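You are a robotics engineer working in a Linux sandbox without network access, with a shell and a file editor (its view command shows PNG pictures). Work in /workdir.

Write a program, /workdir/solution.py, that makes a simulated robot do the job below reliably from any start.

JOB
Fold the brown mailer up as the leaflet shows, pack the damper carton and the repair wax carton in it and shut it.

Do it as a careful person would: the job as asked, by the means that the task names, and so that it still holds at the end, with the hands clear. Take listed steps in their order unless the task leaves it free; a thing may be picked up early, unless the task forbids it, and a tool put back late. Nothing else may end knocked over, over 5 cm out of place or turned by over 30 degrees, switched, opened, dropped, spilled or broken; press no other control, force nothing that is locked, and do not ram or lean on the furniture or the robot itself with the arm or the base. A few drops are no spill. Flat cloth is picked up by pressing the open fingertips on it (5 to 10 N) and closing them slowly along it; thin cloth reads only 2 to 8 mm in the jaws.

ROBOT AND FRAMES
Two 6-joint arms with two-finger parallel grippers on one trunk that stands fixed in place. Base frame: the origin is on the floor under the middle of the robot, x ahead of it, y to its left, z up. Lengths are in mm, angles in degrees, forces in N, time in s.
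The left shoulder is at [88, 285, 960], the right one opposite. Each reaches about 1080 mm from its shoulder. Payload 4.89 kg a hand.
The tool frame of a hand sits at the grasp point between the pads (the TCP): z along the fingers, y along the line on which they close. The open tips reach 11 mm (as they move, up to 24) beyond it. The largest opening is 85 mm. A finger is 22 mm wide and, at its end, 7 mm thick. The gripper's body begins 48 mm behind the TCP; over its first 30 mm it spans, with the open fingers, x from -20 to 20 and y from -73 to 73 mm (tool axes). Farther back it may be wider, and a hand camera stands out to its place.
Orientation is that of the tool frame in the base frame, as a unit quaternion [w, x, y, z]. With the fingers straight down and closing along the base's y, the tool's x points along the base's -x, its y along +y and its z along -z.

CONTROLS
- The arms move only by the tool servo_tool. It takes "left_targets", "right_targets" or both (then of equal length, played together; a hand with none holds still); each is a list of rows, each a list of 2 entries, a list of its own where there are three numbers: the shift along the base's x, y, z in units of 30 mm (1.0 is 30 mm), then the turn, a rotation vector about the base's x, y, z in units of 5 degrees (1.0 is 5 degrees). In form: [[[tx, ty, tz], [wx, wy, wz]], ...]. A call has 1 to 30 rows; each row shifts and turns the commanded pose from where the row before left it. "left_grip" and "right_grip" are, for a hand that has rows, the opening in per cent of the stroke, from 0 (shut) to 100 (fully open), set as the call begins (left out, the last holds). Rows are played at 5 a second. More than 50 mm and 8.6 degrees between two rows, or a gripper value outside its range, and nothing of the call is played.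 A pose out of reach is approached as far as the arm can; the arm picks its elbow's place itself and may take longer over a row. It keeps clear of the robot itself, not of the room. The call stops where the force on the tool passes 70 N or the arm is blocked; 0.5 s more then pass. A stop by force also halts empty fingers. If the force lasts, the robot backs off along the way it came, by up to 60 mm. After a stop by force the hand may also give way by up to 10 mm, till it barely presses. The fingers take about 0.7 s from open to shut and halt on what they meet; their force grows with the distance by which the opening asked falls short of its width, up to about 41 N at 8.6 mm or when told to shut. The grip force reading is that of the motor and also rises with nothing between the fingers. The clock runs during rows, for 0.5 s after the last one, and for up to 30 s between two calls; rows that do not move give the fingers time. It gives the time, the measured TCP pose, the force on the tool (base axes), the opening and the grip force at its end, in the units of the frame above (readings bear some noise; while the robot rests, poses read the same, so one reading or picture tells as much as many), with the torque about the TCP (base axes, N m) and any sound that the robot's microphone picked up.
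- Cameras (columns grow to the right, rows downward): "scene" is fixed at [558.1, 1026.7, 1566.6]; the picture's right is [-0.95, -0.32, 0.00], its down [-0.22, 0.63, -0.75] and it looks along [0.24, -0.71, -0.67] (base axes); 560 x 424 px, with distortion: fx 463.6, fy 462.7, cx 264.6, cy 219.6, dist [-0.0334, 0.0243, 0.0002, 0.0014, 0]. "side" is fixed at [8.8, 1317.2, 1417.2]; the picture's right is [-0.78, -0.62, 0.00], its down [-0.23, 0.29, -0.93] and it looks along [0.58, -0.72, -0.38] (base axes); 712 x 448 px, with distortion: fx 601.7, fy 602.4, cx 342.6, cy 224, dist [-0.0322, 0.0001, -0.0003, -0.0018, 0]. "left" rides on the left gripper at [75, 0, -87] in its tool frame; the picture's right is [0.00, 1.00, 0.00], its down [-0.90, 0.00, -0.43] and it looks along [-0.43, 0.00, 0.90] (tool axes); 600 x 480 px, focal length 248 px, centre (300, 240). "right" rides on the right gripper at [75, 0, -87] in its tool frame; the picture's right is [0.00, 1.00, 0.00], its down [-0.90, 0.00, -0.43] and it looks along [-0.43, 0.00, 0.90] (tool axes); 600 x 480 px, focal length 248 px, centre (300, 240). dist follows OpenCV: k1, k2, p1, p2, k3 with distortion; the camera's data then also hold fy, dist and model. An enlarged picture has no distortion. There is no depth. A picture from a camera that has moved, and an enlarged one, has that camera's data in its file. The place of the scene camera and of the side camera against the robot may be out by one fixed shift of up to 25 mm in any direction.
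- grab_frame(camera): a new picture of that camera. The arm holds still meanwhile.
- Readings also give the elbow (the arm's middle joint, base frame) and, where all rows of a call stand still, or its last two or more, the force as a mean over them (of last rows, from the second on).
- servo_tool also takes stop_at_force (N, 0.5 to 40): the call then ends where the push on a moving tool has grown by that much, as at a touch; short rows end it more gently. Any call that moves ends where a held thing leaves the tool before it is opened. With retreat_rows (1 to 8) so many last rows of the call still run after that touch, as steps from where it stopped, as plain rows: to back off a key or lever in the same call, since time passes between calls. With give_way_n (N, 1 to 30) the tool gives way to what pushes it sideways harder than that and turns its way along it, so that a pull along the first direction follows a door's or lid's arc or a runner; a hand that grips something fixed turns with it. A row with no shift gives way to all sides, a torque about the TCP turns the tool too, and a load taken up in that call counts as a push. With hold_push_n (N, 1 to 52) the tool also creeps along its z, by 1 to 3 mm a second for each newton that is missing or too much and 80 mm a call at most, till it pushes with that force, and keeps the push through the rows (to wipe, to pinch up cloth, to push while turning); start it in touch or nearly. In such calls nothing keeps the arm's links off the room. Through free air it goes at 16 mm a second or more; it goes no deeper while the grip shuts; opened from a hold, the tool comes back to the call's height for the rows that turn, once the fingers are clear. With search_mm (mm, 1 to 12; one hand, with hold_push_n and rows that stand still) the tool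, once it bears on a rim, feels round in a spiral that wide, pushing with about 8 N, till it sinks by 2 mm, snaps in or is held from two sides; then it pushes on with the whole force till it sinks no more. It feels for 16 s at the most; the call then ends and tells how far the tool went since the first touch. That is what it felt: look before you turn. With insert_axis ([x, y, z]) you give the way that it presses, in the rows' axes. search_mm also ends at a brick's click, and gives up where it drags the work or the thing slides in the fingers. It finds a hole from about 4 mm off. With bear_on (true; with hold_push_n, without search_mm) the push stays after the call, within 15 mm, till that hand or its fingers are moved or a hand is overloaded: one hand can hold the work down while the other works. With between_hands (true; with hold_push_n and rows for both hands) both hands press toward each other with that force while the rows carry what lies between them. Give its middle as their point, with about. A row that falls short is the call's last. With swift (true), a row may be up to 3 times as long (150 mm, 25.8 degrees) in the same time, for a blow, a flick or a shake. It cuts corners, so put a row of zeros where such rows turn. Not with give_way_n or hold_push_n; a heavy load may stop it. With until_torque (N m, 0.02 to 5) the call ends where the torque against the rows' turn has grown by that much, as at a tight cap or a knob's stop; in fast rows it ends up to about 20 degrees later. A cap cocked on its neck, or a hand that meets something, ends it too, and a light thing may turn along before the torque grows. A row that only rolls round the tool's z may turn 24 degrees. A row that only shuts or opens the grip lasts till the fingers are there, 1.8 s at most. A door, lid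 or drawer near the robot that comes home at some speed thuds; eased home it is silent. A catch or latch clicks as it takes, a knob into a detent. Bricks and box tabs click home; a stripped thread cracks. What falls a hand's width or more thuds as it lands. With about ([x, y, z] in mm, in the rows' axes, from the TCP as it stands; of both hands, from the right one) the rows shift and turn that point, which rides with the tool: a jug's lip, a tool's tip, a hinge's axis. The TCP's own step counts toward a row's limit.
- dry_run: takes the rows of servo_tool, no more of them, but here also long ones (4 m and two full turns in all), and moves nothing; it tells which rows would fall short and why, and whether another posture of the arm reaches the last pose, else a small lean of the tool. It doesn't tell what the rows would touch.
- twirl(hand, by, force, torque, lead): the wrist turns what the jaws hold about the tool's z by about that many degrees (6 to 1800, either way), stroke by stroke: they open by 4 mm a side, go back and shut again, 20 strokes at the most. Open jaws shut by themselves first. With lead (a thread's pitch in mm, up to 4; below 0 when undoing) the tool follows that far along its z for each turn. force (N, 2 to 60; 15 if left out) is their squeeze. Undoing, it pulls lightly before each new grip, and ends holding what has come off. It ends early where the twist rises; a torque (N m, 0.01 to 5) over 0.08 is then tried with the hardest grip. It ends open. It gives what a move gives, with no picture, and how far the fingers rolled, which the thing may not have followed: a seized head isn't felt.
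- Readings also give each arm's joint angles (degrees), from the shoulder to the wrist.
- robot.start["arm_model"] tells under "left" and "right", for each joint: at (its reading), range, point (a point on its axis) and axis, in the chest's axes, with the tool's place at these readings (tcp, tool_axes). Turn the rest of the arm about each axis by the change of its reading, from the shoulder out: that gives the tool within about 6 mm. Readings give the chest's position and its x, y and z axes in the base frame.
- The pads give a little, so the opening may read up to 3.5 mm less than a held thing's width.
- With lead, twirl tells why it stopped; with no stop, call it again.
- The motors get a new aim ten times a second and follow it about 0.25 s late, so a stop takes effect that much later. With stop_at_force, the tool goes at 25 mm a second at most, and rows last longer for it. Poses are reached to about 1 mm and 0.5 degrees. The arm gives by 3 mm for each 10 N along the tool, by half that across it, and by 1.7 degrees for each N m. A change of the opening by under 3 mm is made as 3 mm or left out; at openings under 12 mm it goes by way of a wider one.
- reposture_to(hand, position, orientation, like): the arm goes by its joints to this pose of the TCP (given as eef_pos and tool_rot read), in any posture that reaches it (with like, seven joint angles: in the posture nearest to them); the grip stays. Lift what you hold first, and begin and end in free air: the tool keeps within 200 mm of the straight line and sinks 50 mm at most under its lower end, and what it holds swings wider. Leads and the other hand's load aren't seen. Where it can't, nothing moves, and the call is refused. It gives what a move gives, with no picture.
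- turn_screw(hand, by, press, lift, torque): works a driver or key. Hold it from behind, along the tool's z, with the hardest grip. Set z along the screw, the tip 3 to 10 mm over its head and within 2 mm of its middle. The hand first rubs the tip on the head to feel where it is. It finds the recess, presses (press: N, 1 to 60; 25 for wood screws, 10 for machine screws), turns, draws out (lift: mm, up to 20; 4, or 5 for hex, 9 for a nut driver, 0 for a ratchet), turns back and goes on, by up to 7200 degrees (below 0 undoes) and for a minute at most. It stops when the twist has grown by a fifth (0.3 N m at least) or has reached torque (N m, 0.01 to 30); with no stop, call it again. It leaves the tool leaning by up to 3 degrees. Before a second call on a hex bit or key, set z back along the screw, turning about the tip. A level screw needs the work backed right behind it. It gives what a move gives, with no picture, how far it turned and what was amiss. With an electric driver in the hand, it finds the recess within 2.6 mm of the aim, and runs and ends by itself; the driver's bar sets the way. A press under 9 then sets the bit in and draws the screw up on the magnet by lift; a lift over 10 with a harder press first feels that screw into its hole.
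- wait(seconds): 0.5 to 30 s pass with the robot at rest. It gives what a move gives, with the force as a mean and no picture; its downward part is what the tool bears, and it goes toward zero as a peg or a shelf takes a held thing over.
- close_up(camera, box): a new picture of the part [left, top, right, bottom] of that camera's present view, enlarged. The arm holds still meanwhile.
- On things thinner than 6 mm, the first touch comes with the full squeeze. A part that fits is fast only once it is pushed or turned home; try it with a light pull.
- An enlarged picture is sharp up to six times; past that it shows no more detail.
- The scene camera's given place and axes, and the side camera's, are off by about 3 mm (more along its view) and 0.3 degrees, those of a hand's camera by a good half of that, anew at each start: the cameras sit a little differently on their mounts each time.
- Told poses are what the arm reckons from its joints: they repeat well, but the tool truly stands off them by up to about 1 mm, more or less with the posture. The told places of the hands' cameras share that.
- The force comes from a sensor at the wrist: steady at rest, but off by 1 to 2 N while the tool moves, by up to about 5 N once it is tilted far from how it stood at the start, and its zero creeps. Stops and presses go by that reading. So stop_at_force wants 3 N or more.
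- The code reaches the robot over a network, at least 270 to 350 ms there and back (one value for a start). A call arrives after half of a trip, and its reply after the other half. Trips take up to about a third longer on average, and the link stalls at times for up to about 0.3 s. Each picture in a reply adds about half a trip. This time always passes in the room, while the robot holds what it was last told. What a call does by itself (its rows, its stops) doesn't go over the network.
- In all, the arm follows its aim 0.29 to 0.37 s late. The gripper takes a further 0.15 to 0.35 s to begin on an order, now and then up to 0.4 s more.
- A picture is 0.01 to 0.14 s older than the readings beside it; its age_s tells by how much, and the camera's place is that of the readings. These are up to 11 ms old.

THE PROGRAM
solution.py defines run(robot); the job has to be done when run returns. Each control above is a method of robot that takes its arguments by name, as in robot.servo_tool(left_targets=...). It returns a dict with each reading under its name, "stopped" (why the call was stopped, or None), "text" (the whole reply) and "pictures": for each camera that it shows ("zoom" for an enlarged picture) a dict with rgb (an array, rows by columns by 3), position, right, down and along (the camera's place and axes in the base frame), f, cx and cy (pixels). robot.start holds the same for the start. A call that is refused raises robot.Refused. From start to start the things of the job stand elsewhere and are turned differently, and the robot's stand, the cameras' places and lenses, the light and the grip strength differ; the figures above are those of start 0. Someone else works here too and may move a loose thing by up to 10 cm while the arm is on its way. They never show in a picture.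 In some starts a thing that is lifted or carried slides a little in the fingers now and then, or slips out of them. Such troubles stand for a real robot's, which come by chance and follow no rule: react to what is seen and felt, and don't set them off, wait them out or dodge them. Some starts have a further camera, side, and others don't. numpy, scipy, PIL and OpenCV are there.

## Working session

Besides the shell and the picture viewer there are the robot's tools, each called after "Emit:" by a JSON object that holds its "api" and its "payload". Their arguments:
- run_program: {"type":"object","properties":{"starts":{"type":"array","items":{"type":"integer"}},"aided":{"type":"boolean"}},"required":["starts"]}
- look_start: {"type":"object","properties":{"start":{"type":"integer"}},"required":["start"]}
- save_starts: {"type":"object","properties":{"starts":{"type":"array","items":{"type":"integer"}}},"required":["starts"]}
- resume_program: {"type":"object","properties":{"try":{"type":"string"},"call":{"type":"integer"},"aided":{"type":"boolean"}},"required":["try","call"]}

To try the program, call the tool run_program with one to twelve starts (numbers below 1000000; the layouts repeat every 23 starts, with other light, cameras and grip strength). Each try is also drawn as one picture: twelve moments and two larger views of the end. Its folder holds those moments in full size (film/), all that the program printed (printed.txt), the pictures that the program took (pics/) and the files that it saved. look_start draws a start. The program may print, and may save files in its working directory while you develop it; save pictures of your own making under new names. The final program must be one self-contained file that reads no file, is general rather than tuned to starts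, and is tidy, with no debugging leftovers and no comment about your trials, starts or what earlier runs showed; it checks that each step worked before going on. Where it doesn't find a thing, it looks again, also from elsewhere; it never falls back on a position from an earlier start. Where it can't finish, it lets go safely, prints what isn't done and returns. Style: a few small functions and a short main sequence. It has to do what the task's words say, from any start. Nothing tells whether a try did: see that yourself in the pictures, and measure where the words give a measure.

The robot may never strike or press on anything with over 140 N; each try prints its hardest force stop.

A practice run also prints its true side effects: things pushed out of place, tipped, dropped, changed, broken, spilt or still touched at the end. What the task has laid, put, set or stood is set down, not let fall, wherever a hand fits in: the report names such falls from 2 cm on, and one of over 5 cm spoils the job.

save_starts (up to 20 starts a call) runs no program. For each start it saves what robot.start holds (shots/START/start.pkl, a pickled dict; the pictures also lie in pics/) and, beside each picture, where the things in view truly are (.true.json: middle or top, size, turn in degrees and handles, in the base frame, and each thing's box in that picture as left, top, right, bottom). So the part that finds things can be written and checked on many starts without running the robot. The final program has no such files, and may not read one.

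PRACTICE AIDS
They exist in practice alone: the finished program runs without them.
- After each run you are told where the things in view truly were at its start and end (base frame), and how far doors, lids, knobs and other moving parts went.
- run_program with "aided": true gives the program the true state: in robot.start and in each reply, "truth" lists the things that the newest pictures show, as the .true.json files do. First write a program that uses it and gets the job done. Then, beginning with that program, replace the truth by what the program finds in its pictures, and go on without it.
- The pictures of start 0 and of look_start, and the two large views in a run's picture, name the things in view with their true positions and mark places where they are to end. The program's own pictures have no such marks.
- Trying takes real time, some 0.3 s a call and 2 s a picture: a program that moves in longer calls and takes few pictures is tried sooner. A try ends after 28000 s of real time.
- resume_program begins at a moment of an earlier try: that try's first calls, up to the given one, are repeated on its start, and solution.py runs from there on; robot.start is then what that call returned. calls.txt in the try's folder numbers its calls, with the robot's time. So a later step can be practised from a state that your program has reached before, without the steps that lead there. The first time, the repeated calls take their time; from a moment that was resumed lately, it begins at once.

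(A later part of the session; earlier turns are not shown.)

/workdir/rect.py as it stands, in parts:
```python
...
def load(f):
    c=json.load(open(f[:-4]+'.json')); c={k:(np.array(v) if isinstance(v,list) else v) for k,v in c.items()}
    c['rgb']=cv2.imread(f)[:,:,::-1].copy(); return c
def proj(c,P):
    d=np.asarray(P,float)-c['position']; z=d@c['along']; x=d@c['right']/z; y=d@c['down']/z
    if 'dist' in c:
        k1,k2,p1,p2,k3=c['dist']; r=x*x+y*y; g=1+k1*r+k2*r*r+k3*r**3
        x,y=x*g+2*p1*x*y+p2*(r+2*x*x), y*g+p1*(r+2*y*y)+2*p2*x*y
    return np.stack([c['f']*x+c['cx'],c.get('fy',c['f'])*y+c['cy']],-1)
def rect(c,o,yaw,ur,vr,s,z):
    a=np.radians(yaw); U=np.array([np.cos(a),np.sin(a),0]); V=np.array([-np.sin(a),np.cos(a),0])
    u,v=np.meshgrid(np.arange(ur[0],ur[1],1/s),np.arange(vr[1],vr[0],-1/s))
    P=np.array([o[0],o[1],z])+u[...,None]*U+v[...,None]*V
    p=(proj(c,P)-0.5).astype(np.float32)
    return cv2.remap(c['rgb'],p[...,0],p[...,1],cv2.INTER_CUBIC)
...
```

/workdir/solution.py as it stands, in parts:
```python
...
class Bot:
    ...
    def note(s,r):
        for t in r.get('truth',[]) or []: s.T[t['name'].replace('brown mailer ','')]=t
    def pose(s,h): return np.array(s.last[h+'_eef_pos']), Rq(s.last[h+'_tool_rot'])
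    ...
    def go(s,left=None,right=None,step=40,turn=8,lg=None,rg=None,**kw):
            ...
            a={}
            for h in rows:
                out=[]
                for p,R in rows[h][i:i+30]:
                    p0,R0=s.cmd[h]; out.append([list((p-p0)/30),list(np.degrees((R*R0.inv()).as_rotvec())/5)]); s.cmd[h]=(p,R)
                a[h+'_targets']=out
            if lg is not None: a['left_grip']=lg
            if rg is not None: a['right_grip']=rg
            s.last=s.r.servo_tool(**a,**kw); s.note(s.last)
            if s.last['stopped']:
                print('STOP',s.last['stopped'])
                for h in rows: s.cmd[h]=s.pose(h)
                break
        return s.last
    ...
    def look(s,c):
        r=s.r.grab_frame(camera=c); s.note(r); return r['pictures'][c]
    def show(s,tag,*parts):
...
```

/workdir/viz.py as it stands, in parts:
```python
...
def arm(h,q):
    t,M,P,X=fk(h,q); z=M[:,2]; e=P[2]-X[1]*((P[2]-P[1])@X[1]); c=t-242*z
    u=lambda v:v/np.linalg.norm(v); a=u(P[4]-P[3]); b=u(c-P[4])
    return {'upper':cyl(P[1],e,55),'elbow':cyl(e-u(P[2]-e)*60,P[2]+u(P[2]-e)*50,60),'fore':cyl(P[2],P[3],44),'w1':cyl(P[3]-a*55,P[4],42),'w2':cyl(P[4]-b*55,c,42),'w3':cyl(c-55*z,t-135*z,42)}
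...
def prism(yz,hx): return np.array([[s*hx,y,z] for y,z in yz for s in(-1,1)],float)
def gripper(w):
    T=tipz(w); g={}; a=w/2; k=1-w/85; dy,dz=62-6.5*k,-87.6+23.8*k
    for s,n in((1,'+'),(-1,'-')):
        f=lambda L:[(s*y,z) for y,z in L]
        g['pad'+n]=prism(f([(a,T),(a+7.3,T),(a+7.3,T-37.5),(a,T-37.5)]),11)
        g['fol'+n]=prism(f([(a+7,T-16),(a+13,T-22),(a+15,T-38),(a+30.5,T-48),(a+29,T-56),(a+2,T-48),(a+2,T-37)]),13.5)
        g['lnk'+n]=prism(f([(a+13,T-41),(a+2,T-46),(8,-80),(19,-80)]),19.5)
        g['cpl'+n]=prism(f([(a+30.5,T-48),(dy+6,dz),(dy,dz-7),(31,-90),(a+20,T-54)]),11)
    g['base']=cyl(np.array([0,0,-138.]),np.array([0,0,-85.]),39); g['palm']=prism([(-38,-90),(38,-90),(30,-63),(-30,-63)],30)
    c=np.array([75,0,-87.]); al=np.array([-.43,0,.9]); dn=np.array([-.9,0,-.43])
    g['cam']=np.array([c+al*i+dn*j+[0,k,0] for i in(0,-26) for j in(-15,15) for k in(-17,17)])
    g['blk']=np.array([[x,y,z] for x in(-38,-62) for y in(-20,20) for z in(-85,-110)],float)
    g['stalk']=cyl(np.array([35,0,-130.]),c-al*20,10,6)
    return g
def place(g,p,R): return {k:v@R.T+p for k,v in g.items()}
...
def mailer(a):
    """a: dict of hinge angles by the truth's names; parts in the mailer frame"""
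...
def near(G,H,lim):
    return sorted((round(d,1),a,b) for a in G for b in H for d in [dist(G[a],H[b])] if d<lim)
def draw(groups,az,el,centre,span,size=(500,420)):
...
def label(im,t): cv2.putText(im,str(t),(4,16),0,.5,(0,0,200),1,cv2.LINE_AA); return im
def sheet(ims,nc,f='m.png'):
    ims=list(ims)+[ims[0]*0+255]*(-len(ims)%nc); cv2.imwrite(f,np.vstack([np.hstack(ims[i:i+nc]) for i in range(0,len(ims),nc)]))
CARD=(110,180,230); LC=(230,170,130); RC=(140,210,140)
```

View /workdir/m.png

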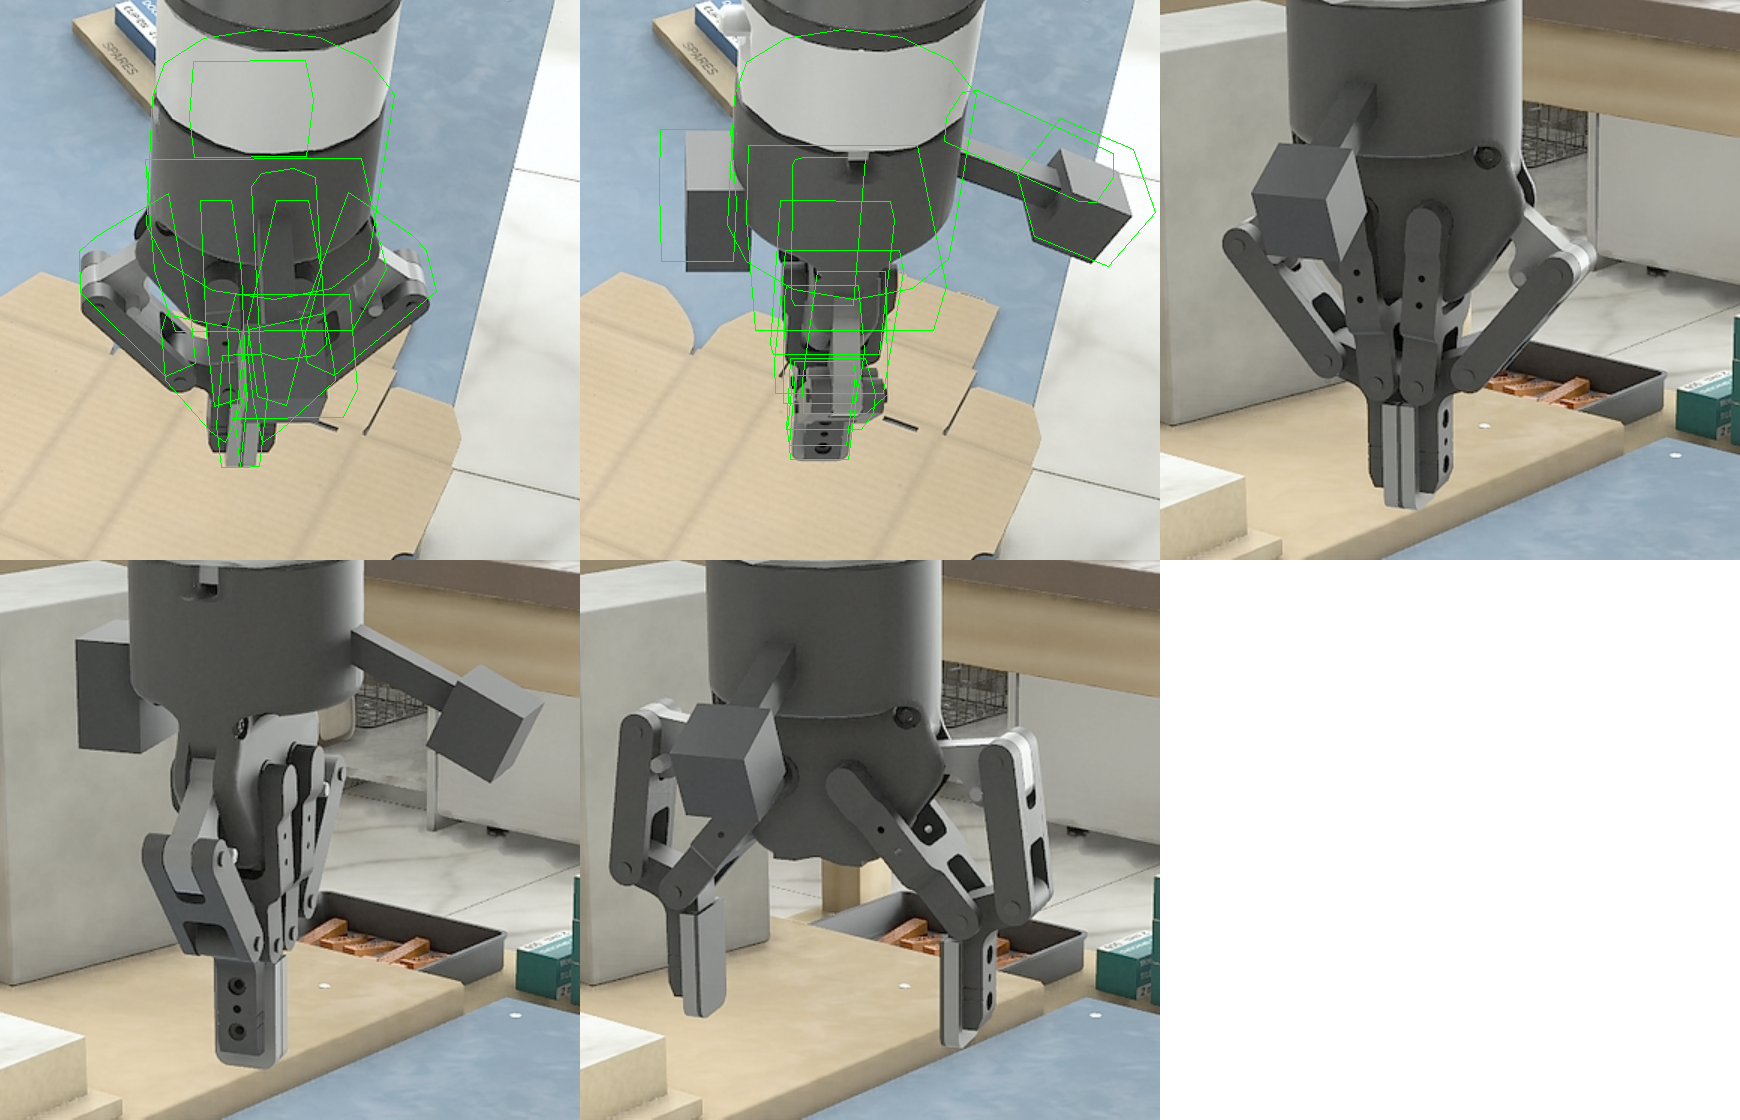

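```bash
cd /workdir; python3 - <<'E'
s=open('viz.py').read()
s=s.replace("g['fol'+n]=prism(f([(a+7,T-16),(a+13,T-22),(a+15,T-38),(a+30.5,T-48),(a+29,T-56),(a+2,T-48),(a+2,T-37)]),13.5)",
"g['fol'+n]=prism(f([(a+7,T-6),(a+11,T-6),(a+13,T-9),(a+14,T-38),(a+14,T-50),(a+2,T-48),(a+2,T-37)]),7.5)")
s=s.replace("g['cpl'+n]=prism(f([(a+30.5,T-48),(dy+6,dz),(dy,dz-7),(31,-90),(a+20,T-54)]),11)","g['cpl'+n]=prism(f([(a+23,T-45),(a+30.5,T-48),(dy+6,dz),(dy,dz-7),(31,-90),(a+15,T-54)]),13.5)")
s=s.replace("(30,-63),(-30,-63)],30)","(25,-60),(-25,-60)],19)").replace("for j in(-15,15) for k in(-17,17)","for j in(-13,13) for k in(-14,14)")
s=s.replace("for x in(-38,-62) for y in(-20,20) for z in(-85,-110)","for x in(-38,-57) for y in(-14,14) for z in(-78,-112)").replace("np.array([35,0,-130.]),c-al*20,10,6","np.array([35,0,-112.]),c-al*14,6,6")
open('viz.py','w').write(s)
E
cat > core.py <<'E'
import numpy as np
import cv2
from scipy.spatial.transform import Rotation as Rot

LEFT, RIGHT = -1, 1
NAME = {LEFT: "left", RIGHT: "right"}
TABLE_Z = 740.0
TIP = 24.0
UP = np.array([0.0, 0.0, 1.0])


def vec(*a):
    return np.array(a, float)


def cosd(a):
    return np.cos(np.radians(a))


def sind(a):
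    return np.sin(np.radians(a))


def turn(axis, angle):
    return Rot.from_euler(axis, angle, degrees=True)


def attitude(lean=0, toward=0, cam=-90, side=RIGHT):
    """Fingers down, camera at azimuth cam, then the wrist leant toward an azimuth; mirrored for the left."""
    if side == LEFT:
        toward, cam = 180 - toward, 180 - cam
    down = turn("z", cam) * turn("x", 180)
    return Rot.from_rotvec(vec(-sind(toward), cosd(toward), 0) * lean, degrees=True) * down


def tip_drop(width):
    """How far the fingertips draw back from their shut length at this opening."""
    return 57.2 - np.sqrt(57.5 ** 2 - (width / 2 - 5.7) ** 2)


def touching(point, normal, R):
    """Pose at which the shut fingertips' corner just meets the plane through point."""
    n = R.inv().apply(normal)
    return point + np.asarray(normal) * (11 * abs(n[0]) + 7.3 * abs(n[1]) - 2.5 * min(abs(n[0]), abs(n[2]))), R


class Arms:
    """Both arms, moved by fingertip poses that are given in a work frame."""

    def __init__(self, robot):
        self.robot = robot
        self.last = robot.start
        self.origin, self.axes = vec(0, 0, TABLE_Z), Rot.identity()
        self.aim = {h: self.measured(h) for h in NAME}

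    def measured(self, h):
        w, x, y, z = self.last[NAME[h] + "_tool_rot"]
        R = Rot.from_quat([x, y, z, w])
        return np.array(self.last[NAME[h] + "_eef_pos"]) + R.apply([0, 0, TIP]), R

    def set_frame(self, x, y, yaw):
        self.origin, self.axes = vec(x, y, TABLE_Z), turn("z", yaw)

    def local(self, pose):
        return self.axes.inv().apply(pose[0] - self.origin), self.axes.inv() * pose[1]

    def at(self, h):
        return self.local(self.measured(h))[0]

    def force(self, h):
        return self.axes.inv().apply(self.last[NAME[h] + "_force"])

    def width(self, h):
        return self.last[NAME[h] + "_width"]

    def shifted(self, h, *by):
        p, R = self.local(self.aim[h])
        return p + by, R

    def _poses(self, paths, step, angle):
        now = {h: self.aim[h] for h in paths}
        out = {h: [] for h in paths}
        for k in range(max(map(len, paths.values()))):
            to = {h: w[min(k, len(w) - 1)] for h, w in paths.items()}
            to = {h: (self.origin + self.axes.apply(p), self.axes * R) for h, (p, R) in to.items()}
            shift = {h: to[h][0] - now[h][0] for h in paths}
            spin = {h: (to[h][1] * now[h][1].inv()).as_rotvec(degrees=True) for h in paths}
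            n = max(max(np.linalg.norm(shift[h]) / step, np.linalg.norm(spin[h]) / angle, 1) for h in paths)
            n = int(np.ceil(n - 1e-6))
            for h in paths:
                out[h] += [(now[h][0] + shift[h] * i / n, Rot.from_rotvec(spin[h] * i / n, degrees=True) * now[h][1])
                           for i in range(1, n + 1)]
            now = to
        return out

    def _row(self, h, pose):
        (p0, R0), (p1, R1) = self.aim[h], pose
        self.aim[h] = pose
        shift = p1 - R1.apply([0, 0, TIP]) - p0 + R0.apply([0, 0, TIP])
        return [list(shift / 30), list((R1 * R0.inv()).as_rotvec(degrees=True) / 5)]

    def move(self, paths, grips=None, step=40, angle=8, **options):
        """Play waypoints {hand: pose or [poses]}; grips are openings in mm. Tells whether it was stopped."""
        paths = {h: w if isinstance(w, list) else [w] for h, w in paths.items()}
        poses = self._poses(paths, step, angle)
        if "insert_axis" in options:
            options["insert_axis"] = list(self.axes.apply(options["insert_axis"]))
        for h, w in (grips or {}).items():
            options[NAME[h] + "_grip"] = min(100.0, w / 0.85)
        for i in range(0, max(map(len, poses.values())), 30):
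            rows = {NAME[h] + "_targets": [self._row(h, p) for p in poses[h][i:i + 30]] for h in poses}
            self.last = self.robot.servo_tool(**rows, **options)
            stopped = bool(self.last["stopped"])
            for h in poses:
                self._resync(h, stopped or "hold_push_n" in options)
            if stopped:
                return True
        return False

    def _resync(self, h, lost):
        """Follow the servo's own aim, which a stop or a force-held push leaves elsewhere."""
        p, R = self.measured(h)
        f = np.array(self.last[NAME[h] + "_force"])
        if lost:
            z = R.apply(UP)
            self.aim[h] = (p - 0.15 * (f + z * (f @ z)), self.aim[h][1] if (R * self.aim[h][1].inv()).magnitude() < 0.04 else R)
        elif np.linalg.norm(f) < 2.5 and np.linalg.norm(p - self.aim[h][0]) > 2.5:
            self.aim[h] = (p, R)

    def grip(self, h, width):
        self.move({h: self.shifted(h, 0, 0, 0)}, {h: width})

    def press(self, h, force):
        """Bear straight down with this force, and keep it up while the other hand works."""
        self.move({h: [self.shifted(h, 0, 0, 0)] * 6}, hold_push_n=force, bear_on=True, insert_axis=-UP)
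E
cat > dev.py <<'E'

# ---- development only
import pickle
class Spy:
    def __init__(s,robot):
        s.r=robot; s.start=robot.start; s.Refused=robot.Refused; s.T={}; s.log=[]; s.n=0; s.tag=''; s.note(robot.start)
    def note(s,r):
        for t in r.get('truth') or []: s.T[t['name'].replace('brown mailer ','')]=t
        if 'left_eef_pos' in r: s.log.append((s.n,s.tag,{k:v for k,v in r.items() if k.startswith(('left_','right_','time'))},dict(s.T)))
    def __getattr__(s,n):
        def f(**k):
            r=getattr(s.r,n)(**k); s.n+=1; s.note(r)
            if n=='servo_tool':
                x=[l for l in r['text'].split('\n') if not l.startswith(('time','left_','right_','chest','left joints','right joints')) and l.strip()]
                if x and 'as much as was asked' not in x[0] and not ('hold_push_n' in k and not r['stopped'] and 'sound' not in r['text']): print('   !',s.n,' | '.join(x)[:230])
            return r
        return f
    def save(s): pickle.dump(s.log,open('log.pkl','wb'))
def true_pose(T):
    c=np.array(T['brown mailer']['centre']); y=T['brown mailer']['yaw']
    a,b=T.get('left outer wall'),T.get('right outer wall')
    if a and b:
        d=np.array(b['pivot'])-a['pivot']; yy=np.degrees(np.arctan2(d[1],d[0]))
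        if abs(yy-y)<.8: y=yy; c=(c+np.array(b['pivot'])+a['pivot'])/3
    return c[0],c[1],y
def abbr(n): return ''.join(w[0] for w in n.split())
def show(a,tag,*parts):
    T=a.robot.T; a.robot.log[-1]=(a.robot.n,tag)+a.robot.log[-1][2:]
    f=lambda v:' '.join('%.0f'%x for x in v); c=a.axes.inv().apply(np.array(T['brown mailer']['centre'])-a.origin)
    print('#%d %s: L %s F %s | R %s F %s | M %s y%.0f t%s'%(a.robot.n,tag,f(a.at(LEFT)),f(a.force(LEFT)),f(a.at(RIGHT)),f(a.force(RIGHT)),f(c),T['brown mailer']['yaw'],T['brown mailer'].get('tilt')),
          ' '.join('%s=%.0f'%(abbr(n),t['now']) for n,t in T.items() if 'now' in t and abs(t['now'])>.7 and (not parts or abbr(n) in parts)))
def watch(a,cam='side',z=40,r=200):
    c=a.robot.cams[cam]; d=a.origin+a.axes.apply([0,40,z])-c['position']; w=d@c['along']
    x,y,h=c['f']*(d@c['right'])/w+c['cx'],c['f']*(d@c['down'])/w+c['cy'],c['f']*r/w
    H,W=c['rgb'].shape[:2]
    a.robot.close_up(camera=cam,box=[int(max(0,x-1.3*h)),int(max(0,y-h)),int(min(W,x+1.3*h)),int(min(H,y+h))])
def run(robot):
    r=Spy(robot); r.cams=dict(robot.start.get('pictures') or {})
    try: main(r)
    finally: r.save()
E
cat > show.py <<'E'
"""show.py run [calls...] [-v az,el ...] : draw logged states"""
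import sys,glob; from viz import *
A=sys.argv[1:]; run=glob.glob('runs/%03d_*'%int(A[0]))[0]; L=pickle.load(open(run+'/log.pkl','rb'))
views=[tuple(map(float,v[1:].split(','))) for v in A[1:] if v[0]=='v'] or [(-60,25)]
span=([float(v[1:]) for v in A[1:] if v[0]=='s']+[520])[0]; ctr=([list(map(float,v[1:].split(','))) for v in A[1:] if v[0]=='c']+[[0,20,90]])[0]
ns=[int(v) for v in A[1:] if v[0].isdigit()] or [l[0] for l in L if l[1]]
ims=[]
for n in ns:
    _,tag,r,T=[l for l in L if l[0]<=n][-1]; m=T['brown mailer']; o=np.array(m['centre'])-[0,0,1]; M=Rot.from_euler('z',m['yaw'],degrees=True).as_matrix()
    if m.get('tilt',0)>1.5 and 'front wall' in T and 'left outer wall' in T:
        u=-np.array(T['front wall']['axis']); v=np.array(T['left outer wall']['axis']); B=Rot.align_vectors([u,v],[[1,0,0],[0,1,0]])[0].as_matrix()
    else: B=M
    loc=lambda G:{k:(v-[o[0],o[1],740])@M for k,v in G.items()}
    box=loc(place(mailer({k:t['now'] for k,t in T.items() if 'now' in t}),o,B)); H={}
    for h in('left','right'):
        q=r[h+'_tool_rot']; H[h]=loc({**place(gripper(max(0,r[h+'_width'])),np.array(r[h+'_eef_pos']),Rot.from_quat(q[1:]+q[:1]).as_matrix()),**{k:v for k,v in arm(h,np.array(r[h+'_joint angles'])[J]).items() if k[0]=='w' or span>700}})
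    C={k:loc(place({0:np.array([[x,y,z] for x in(-.5,.5) for y in(-.5,.5) for z in(-.5,.5)])*t['size']},np.array(t['centre']),Rot.from_euler('z',t['yaw'],degrees=True).as_matrix()))[0] for k,t in T.items() if 'carton' in k or 'board' in k}
    if '-n' in A: print(n,tag,'LR',near(H['left'],H['right'],25)[:2],'L',near(H['left'],box,1.5)[:4],'R',near(H['right'],box,1.5)[:4])
    for az,el in views: ims.append(label(draw([(box,CARD),(H['left'],LC),(H['right'],RC),(C,(90,90,220))],az,el,np.array(ctr),span,(400,340)),f'{n} {tag}'))
sheet(ims,4 if len(ims)>3 else len(ims))
E
echo 'cat core.py $2 dev.py $1 > solution.py' > mk.sh; chmod +x mk.sh
cat > t.py <<'E'
def main(r):
    a=Arms(r); a.set_frame(*true_pose(r.T)); watch(a,'scene',r=230)
    R=attitude(0,0,-90)
    a.move({LEFT:(vec(0,0,120),R)},{LEFT:85}); a.move({LEFT:(vec(0,0,0),R)})
    a.move({LEFT:(vec(0,0,-20),R)},stop_at_force=4); show(a,'touch')
    p=a.at(LEFT)
    a.move({LEFT:[(p,R)]*4},hold_push_n=8); show(a,'press')
    a.move({LEFT:(p+[-70,0,0],R)},step=10,hold_push_n=8); show(a,'left 70')
    a.move({LEFT:(p+[-70,0,0],turn('z',20)*R)},angle=3,hold_push_n=8); show(a,'turn 20')
    a.move({LEFT:(p+[-70,0,0],R)},angle=3,hold_push_n=20); show(a,'turn back')
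    a.move({LEFT:(p+[-70,-58,0],R)},step=10,hold_push_n=8); show(a,'front 58')
    a.move({LEFT:a.shifted(LEFT,0,0,100)})
    a.set_frame(*true_pose(r.T))
    a.move({LEFT:(vec(-150,180,120),attitude(45,0,-90,LEFT))},{LEFT:0})
    R=attitude(0,0,0); c=vec(20,-67,-10)
    a.move({RIGHT:(c+[0,0,100],R)},{RIGHT:85}); a.move({RIGHT:(c+[0,0,10],R)}); a.move({RIGHT:(c+[0,0,-8],R)},stop_at_force=4); show(a,'touch')
    piv=vec(20,-85,0); p=a.at(RIGHT)
    for t in (5,10,15,20):
        Q=turn('x',t); a.move({RIGHT:(piv+Q.apply(p-piv),Q*R)},angle=2); show(a,'rock %d'%t)
    watch(a,'side')
    a.move({RIGHT:(p,R)},angle=2); show(a,'back')
    a.move({RIGHT:a.shifted(RIGHT,0,0,100)})
E
./mk.sh t.py; python3 -c "
from rect import *
import pickle
d=pickle.load(open('shots/9/start.pkl','rb'))
for k in('left','right'):
  im=rect(d['pictures'][k],(0,0),-90,(-600,100),(500,700),1,740).astype(int); b=(im[...,2]-im[...,0]>25)
  print(k,[700-np.nonzero(b[:,j])[0].max() for j in range(0,700,50) if b[:,j].any()])
"
```

```text
left [np.int64(575), np.int64(574), np.int64(574), np.int64(575), np.int64(575), np.int64(575), np.int64(575), np.int64(575), np.int64(575), np.int64(575), np.int64(575), np.int64(575), np.int64(575), np.int64(575)]
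right [np.int64(663)]
```

Emit:
{"api": "run_program", "payload": {"starts": [9], "aided": true}}

```text
start 9: the program ran to its end; ended at 42 s after 21 calls; force stops 0; side effects: none; picture: runs/013_start9/film.png
truly, at the start (base frame, mm): brown mailer middle [709.0, 235.0, 741.0], turned -90.0 degrees; damper carton middle [816.0, -109.0, 761.0], turned 84.0 degrees; brown mailer inside top [713.0, 235.0, 743.0], turned -90.0 degrees; repair wax carton middle [737.0, -101.0, 760.0], turned 84.0 degrees; brown mailer left front ear middle [622.0, 350.0, 741.0], turned to -0.0 degrees (shut 90.0, open 0.0); brown mailer front wall middle [621.0, 235.0, 741.0], turned to 0.0 degrees (shut 90.0, open 0.0); brown mailer left outer wall middle [708.0, 360.0, 741.0], turned to -0.0 degrees (shut 90.0, open 0.0); brown mailer left wall top middle [708.0, 395.0, 741.0], turned to 0.0 degrees (shut 90.0, open 0.0); brown mailer left inner wall middle [708.0, 429.0, 741.0], turned to 0.0 degrees (shut 90.0, open 0.0); brown mailer right front ear middle [622.0, 120.0, 741.0], turned to -0.0 degrees (shut 90.0, open 0.0); brown mailer left back ear middle [795.0, 350.0, 741.0], turned to 0.0 degrees (shut 90.0, open 0.0); brown mailer back wall middle [797.0, 235.0, 741.0], turned to -0.0 degrees (shut 90.0, open 0.0); brown mailer right outer wall middle [709.0, 110.0, 741.0], turned to -0.0 degrees (shut 90.0, open 0.0); brown mailer right wall top middle [709.0, 75.0, 741.0], turned to 0.0 degrees (shut 90.0, open 0.0); brown mailer right back ear middle [796.0, 120.0, 741.0], turned to 0.0 degrees (shut 90.0, open 0.0); brown mailer right inner wall middle [709.0, 41.0, 741.0], turned to 0.0 degrees (shut 90.0, open 0.0)
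truly, at the end (base frame, mm): brown mailer middle [658.0, 284.0, 742.0], turned -91.0 degrees; damper carton middle [816.0, -109.0, 761.0], turned 84.0 degrees; brown mailer inside top [662.0, 284.0, 743.0], turned -91.0 degrees; repair wax carton middle [737.0, -101.0, 760.0], turned 84.0 degrees; brown mailer front wall middle [571.0, 286.0, 741.0], turned to -0.7 degrees (shut 90.0, open 0.0); brown mailer right front ear middle [569.0, 171.0, 741.0], turned to 0.0 degrees (shut 90.0, open 0.0); brown mailer left lid wing middle [835.0, 386.0, 742.0], turned to 0.0 degrees (shut 90.0, open 0.0); brown mailer right outer wall middle [656.0, 159.0, 742.0], turned to 0.0 degrees (shut 90.0, open 0.0); brown mailer left back ear middle [747.0, 397.0, 742.0], turned to 0.0 degrees (shut 90.0, open 0.0); brown mailer left front ear middle [574.0, 401.0, 741.0], turned to 0.0 degrees (shut 90.0, open 0.0); brown mailer right wall top middle [655.0, 124.0, 742.0], turned to 0.0 degrees (shut 90.0, open 0.0); brown mailer back wall middle [746.0, 282.0, 742.0], turned to 0.0 degrees (shut 90.0, open 0.0); brown mailer left outer wall middle [661.0, 409.0, 742.0], turned to -0.0 degrees (shut 90.0, open 0.0); brown mailer right back ear middle [743.0, 167.0, 742.0], turned to 0.0 degrees (shut 90.0, open 0.0); brown mailer lid middle [833.0, 280.0, 742.0], turned to 0.1 degrees (shut 90.0, open 0.0); brown mailer right inner wall middle [654.0, 90.0, 742.0], turned to 0.0 degrees (shut 90.0, open 0.0)
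truly, parts that move: brown mailer left front ear turns from 90 (shut) to 0 (open) degrees: -0 at the start, -0 to -0 on the way, 0 at the end; brown mailer front wall turns from 90 (shut) to 0 (open) degrees: 0 at the start, -3.1 to 0 on the way, -0.7 at the end; brown mailer left outer wall turns from 90 (shut) to 0 (open) degrees: -0 at the start, -0 to -0 on the way, -0 at the end; brown mailer left wall top turns from 90 (shut) to 0 (open) degrees: 0 at the start, 0 to 0 on the way, -0 at the end; brown mailer left inner wall turns from 90 (shut) to 0 (open) degrees: 0 at the start, 0 to 0 on the way, -0 at the end; brown mailer right front ear turns from 90 (shut) to 0 (open) degrees: -0 at the start, -0 to -0 on the way, 0 at the end; brown mailer left back ear turns from 90 (shut) to 0 (open) degrees: 0 at the start, 0 to 0 on the way, 0 at the end; brown mailer back wall turns from 90 (shut) to 0 (open) degrees: -0 at the start, -0.3 to -0 on the way, 0 at the end
#4 touch: L 0 0 -10 F -0 -0 1 | R 805 -299 211 F -0 -0 -0 | M 0 0 1 y-90 t0 
#5 press: L 0 0 -10 F -1 -3 9 | R 805 -299 211 F -0 -0 0 | M 0 0 1 y-90 t0 
#6 left 70: L -69 -0 -11 F 3 -1 6 | R 805 -299 211 F -0 -0 0 | M -49 1 1 y-92 t0 
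#7 turn 20: L -70 0 -10 F -2 -1 8 | R 805 -299 211 F -0 0 -0 | M -49 0 1 y-92 t0 
#8 turn back: L -69 3 -13 F 2 0 18 | R 805 -299 211 F -0 -0 0 | M -49 0 1 y-92 t0 
#9 front 58: L -69 -59 -12 F -0 2 4 | R 805 -299 211 F -0 -0 -0 | M -49 -50 1 y-91 t0 
   ! 10 stopped in row 3 (left hand): the held thing left the tool; the commanded pose is now the measured one
#14 touch: L -150 180 120 F -0 -1 0 | R 20 -68 -10 F 0 -1 2 | M 0 0 1 y-91 t0 
#15 rock 5: L -150 180 120 F -0 -0 0 | R 20 -67 -7 F 0 1 2 | M 0 -1 2 y-91 t0 fw=-2
#16 rock 10: L -150 180 120 F -0 -1 0 | R 20 -67 -6 F -0 0 2 | M 0 -1 8 y-91 t4 fw=-3
#17 rock 15: L -150 180 120 F -1 -0 0 | R 20 -66 -4 F -0 -1 3 | M 0 -2 14 y-91 t7 fw=-3
#18 rock 20: L -150 180 120 F -0 -1 0 | R 20 -66 -2 F -0 -1 2 | M 0 -3 21 y-91 t13 fw=-3
#20 back: L -150 180 120 F -1 -1 0 | R 20 -68 -10 F -0 -0 0 | M 0 -1 2 y-91 t0
```

```bash
cd /workdir && ls && cat core.py
```

```text
core.py
dev.py
dump.py
lib0.py
lib1.py
m.png
mk.sh
mont.py
pics
rect.py
runs
shots
show.py
solution.py
start0
t.py
viz.py
import numpy as np
import cv2
from scipy.spatial.transform import Rotation as Rot

LEFT, RIGHT = -1, 1
NAME = {LEFT: "left", RIGHT: "right"}
TABLE_Z = 740.0
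TIP = 24.0
UP = np.array([0.0, 0.0, 1.0])


def vec(*a):
    return np.array(a, float)


def cosd(a):
    return np.cos(np.radians(a))


def sind(a):
    return np.sin(np.radians(a))


def turn(axis, angle):
    return Rot.from_euler(axis, angle, degrees=True)


def attitude(lean=0, toward=0, cam=-90, side=RIGHT):
    """Fingers down, camera at azimuth cam, then the wrist leant toward an azimuth; mirrored for the left."""
    if side == LEFT:
        toward, cam = 180 - toward, 180 - cam
    down = turn("z", cam) * turn("x", 180)
    return Rot.from_rotvec(vec(-sind(toward), cosd(toward), 0) * lean, degrees=True) * down


def tip_drop(width):
    """How far the fingertips draw back from their shut length at this opening."""
    return 57.2 - np.sqrt(57.5 ** 2 - (width / 2 - 5.7) ** 2)


def touching(point, normal, R):
    """Pose at which the shut fingertips' corner just meets the plane through point."""
    n = R.inv().apply(normal)
    return point + np.asarray(normal) * (11 * abs(n[0]) + 7.3 * abs(n[1]) - 2.5 * min(abs(n[0]), abs(n[2]))), R


class Arms:
    """Both arms, moved by fingertip poses that are given in a work frame."""

    def __init__(self, robot):
        self.robot = robot
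        self.last = robot.start
        self.origin, self.axes = vec(0, 0, TABLE_Z), Rot.identity()
        self.aim = {h: self.measured(h) for h in NAME}

    def measured(self, h):
        w, x, y, z = self.last[NAME[h] + "_tool_rot"]
        R = Rot.from_quat([x, y, z, w])
        return np.array(self.last[NAME[h] + "_eef_pos"]) + R.apply([0, 0, TIP]), R

    def set_frame(self, x, y, yaw):
        self.origin, self.axes = vec(x, y, TABLE_Z), turn("z", yaw)

    def local(self, pose):
        return self.axes.inv().apply(pose[0] - self.origin), self.axes.inv() * pose[1]

    def at(self, h):
        return self.local(self.measured(h))[0]

    def force(self, h):
        return self.axes.inv().apply(self.last[NAME[h] + "_force"])

    def width(self, h):
        return self.last[NAME[h] + "_width"]

    def shifted(self, h, *by):
        p, R = self.local(self.aim[h])
        return p + by, R

    def _poses(self, paths, step, angle):
        now = {h: self.aim[h] for h in paths}
        out = {h: [] for h in paths}
        for k in range(max(map(len, paths.values()))):
            to = {h: w[min(k, len(w) - 1)] for h, w in paths.items()}
            to = {h: (self.origin + self.axes.apply(p), self.axes * R) for h, (p, R) in to.items()}
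            shift = {h: to[h][0] - now[h][0] for h in paths}
            spin = {h: (to[h][1] * now[h][1].inv()).as_rotvec(degrees=True) for h in paths}
            n = max(max(np.linalg.norm(shift[h]) / step, np.linalg.norm(spin[h]) / angle, 1) for h in paths)
            n = int(np.ceil(n - 1e-6))
            for h in paths:
                out[h] += [(now[h][0] + shift[h] * i / n, Rot.from_rotvec(spin[h] * i / n, degrees=True) * now[h][1])
                           for i in range(1, n + 1)]
            now = to
        return out

    def _row(self, h, pose):
        (p0, R0), (p1, R1) = self.aim[h], pose
        self.aim[h] = pose
        shift = p1 - R1.apply([0, 0, TIP]) - p0 + R0.apply([0, 0, TIP])
        return [list(shift / 30), list((R1 * R0.inv()).as_rotvec(degrees=True) / 5)]

    def move(self, paths, grips=None, step=40, angle=8, **options):
        """Play waypoints {hand: pose or [poses]}; grips are openings in mm. Tells whether it was stopped."""
        paths = {h: w if isinstance(w, list) else [w] for h, w in paths.items()}
        poses = self._poses(paths, step, angle)
        if "insert_axis" in options:
            options["insert_axis"] = list(self.axes.apply(options["insert_axis"]))
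        for h, w in (grips or {}).items():
            options[NAME[h] + "_grip"] = min(100.0, w / 0.85)
        for i in range(0, max(map(len, poses.values())), 30):
            rows = {NAME[h] + "_targets": [self._row(h, p) for p in poses[h][i:i + 30]] for h in poses}
            self.last = self.robot.servo_tool(**rows, **options)
            stopped = bool(self.last["stopped"])
            for h in poses:
                self._resync(h, stopped or "hold_push_n" in options)
            if stopped:
                return True
        return False

    def _resync(self, h, lost):
        """Follow the servo's own aim, which a stop or a force-held push leaves elsewhere."""
        p, R = self.measured(h)
        f = np.array(self.last[NAME[h] + "_force"])
        if lost:
            z = R.apply(UP)
            self.aim[h] = (p - 0.15 * (f + z * (f @ z)), self.aim[h][1] if (R * self.aim[h][1].inv()).magnitude() < 0.04 else R)
        elif np.linalg.norm(f) < 2.5 and np.linalg.norm(p - self.aim[h][0]) > 2.5:
            self.aim[h] = (p, R)

    def grip(self, h, width):
        self.move({h: self.shifted(h, 0, 0, 0)}, {h: width})

    def press(self, h, force):
        """Bear straight down with this force, and keep it up while the other hand works."""
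        self.move({h: [self.shifted(h, 0, 0, 0)] * 6}, hold_push_n=force, bear_on=True, insert_axis=-UP)
```

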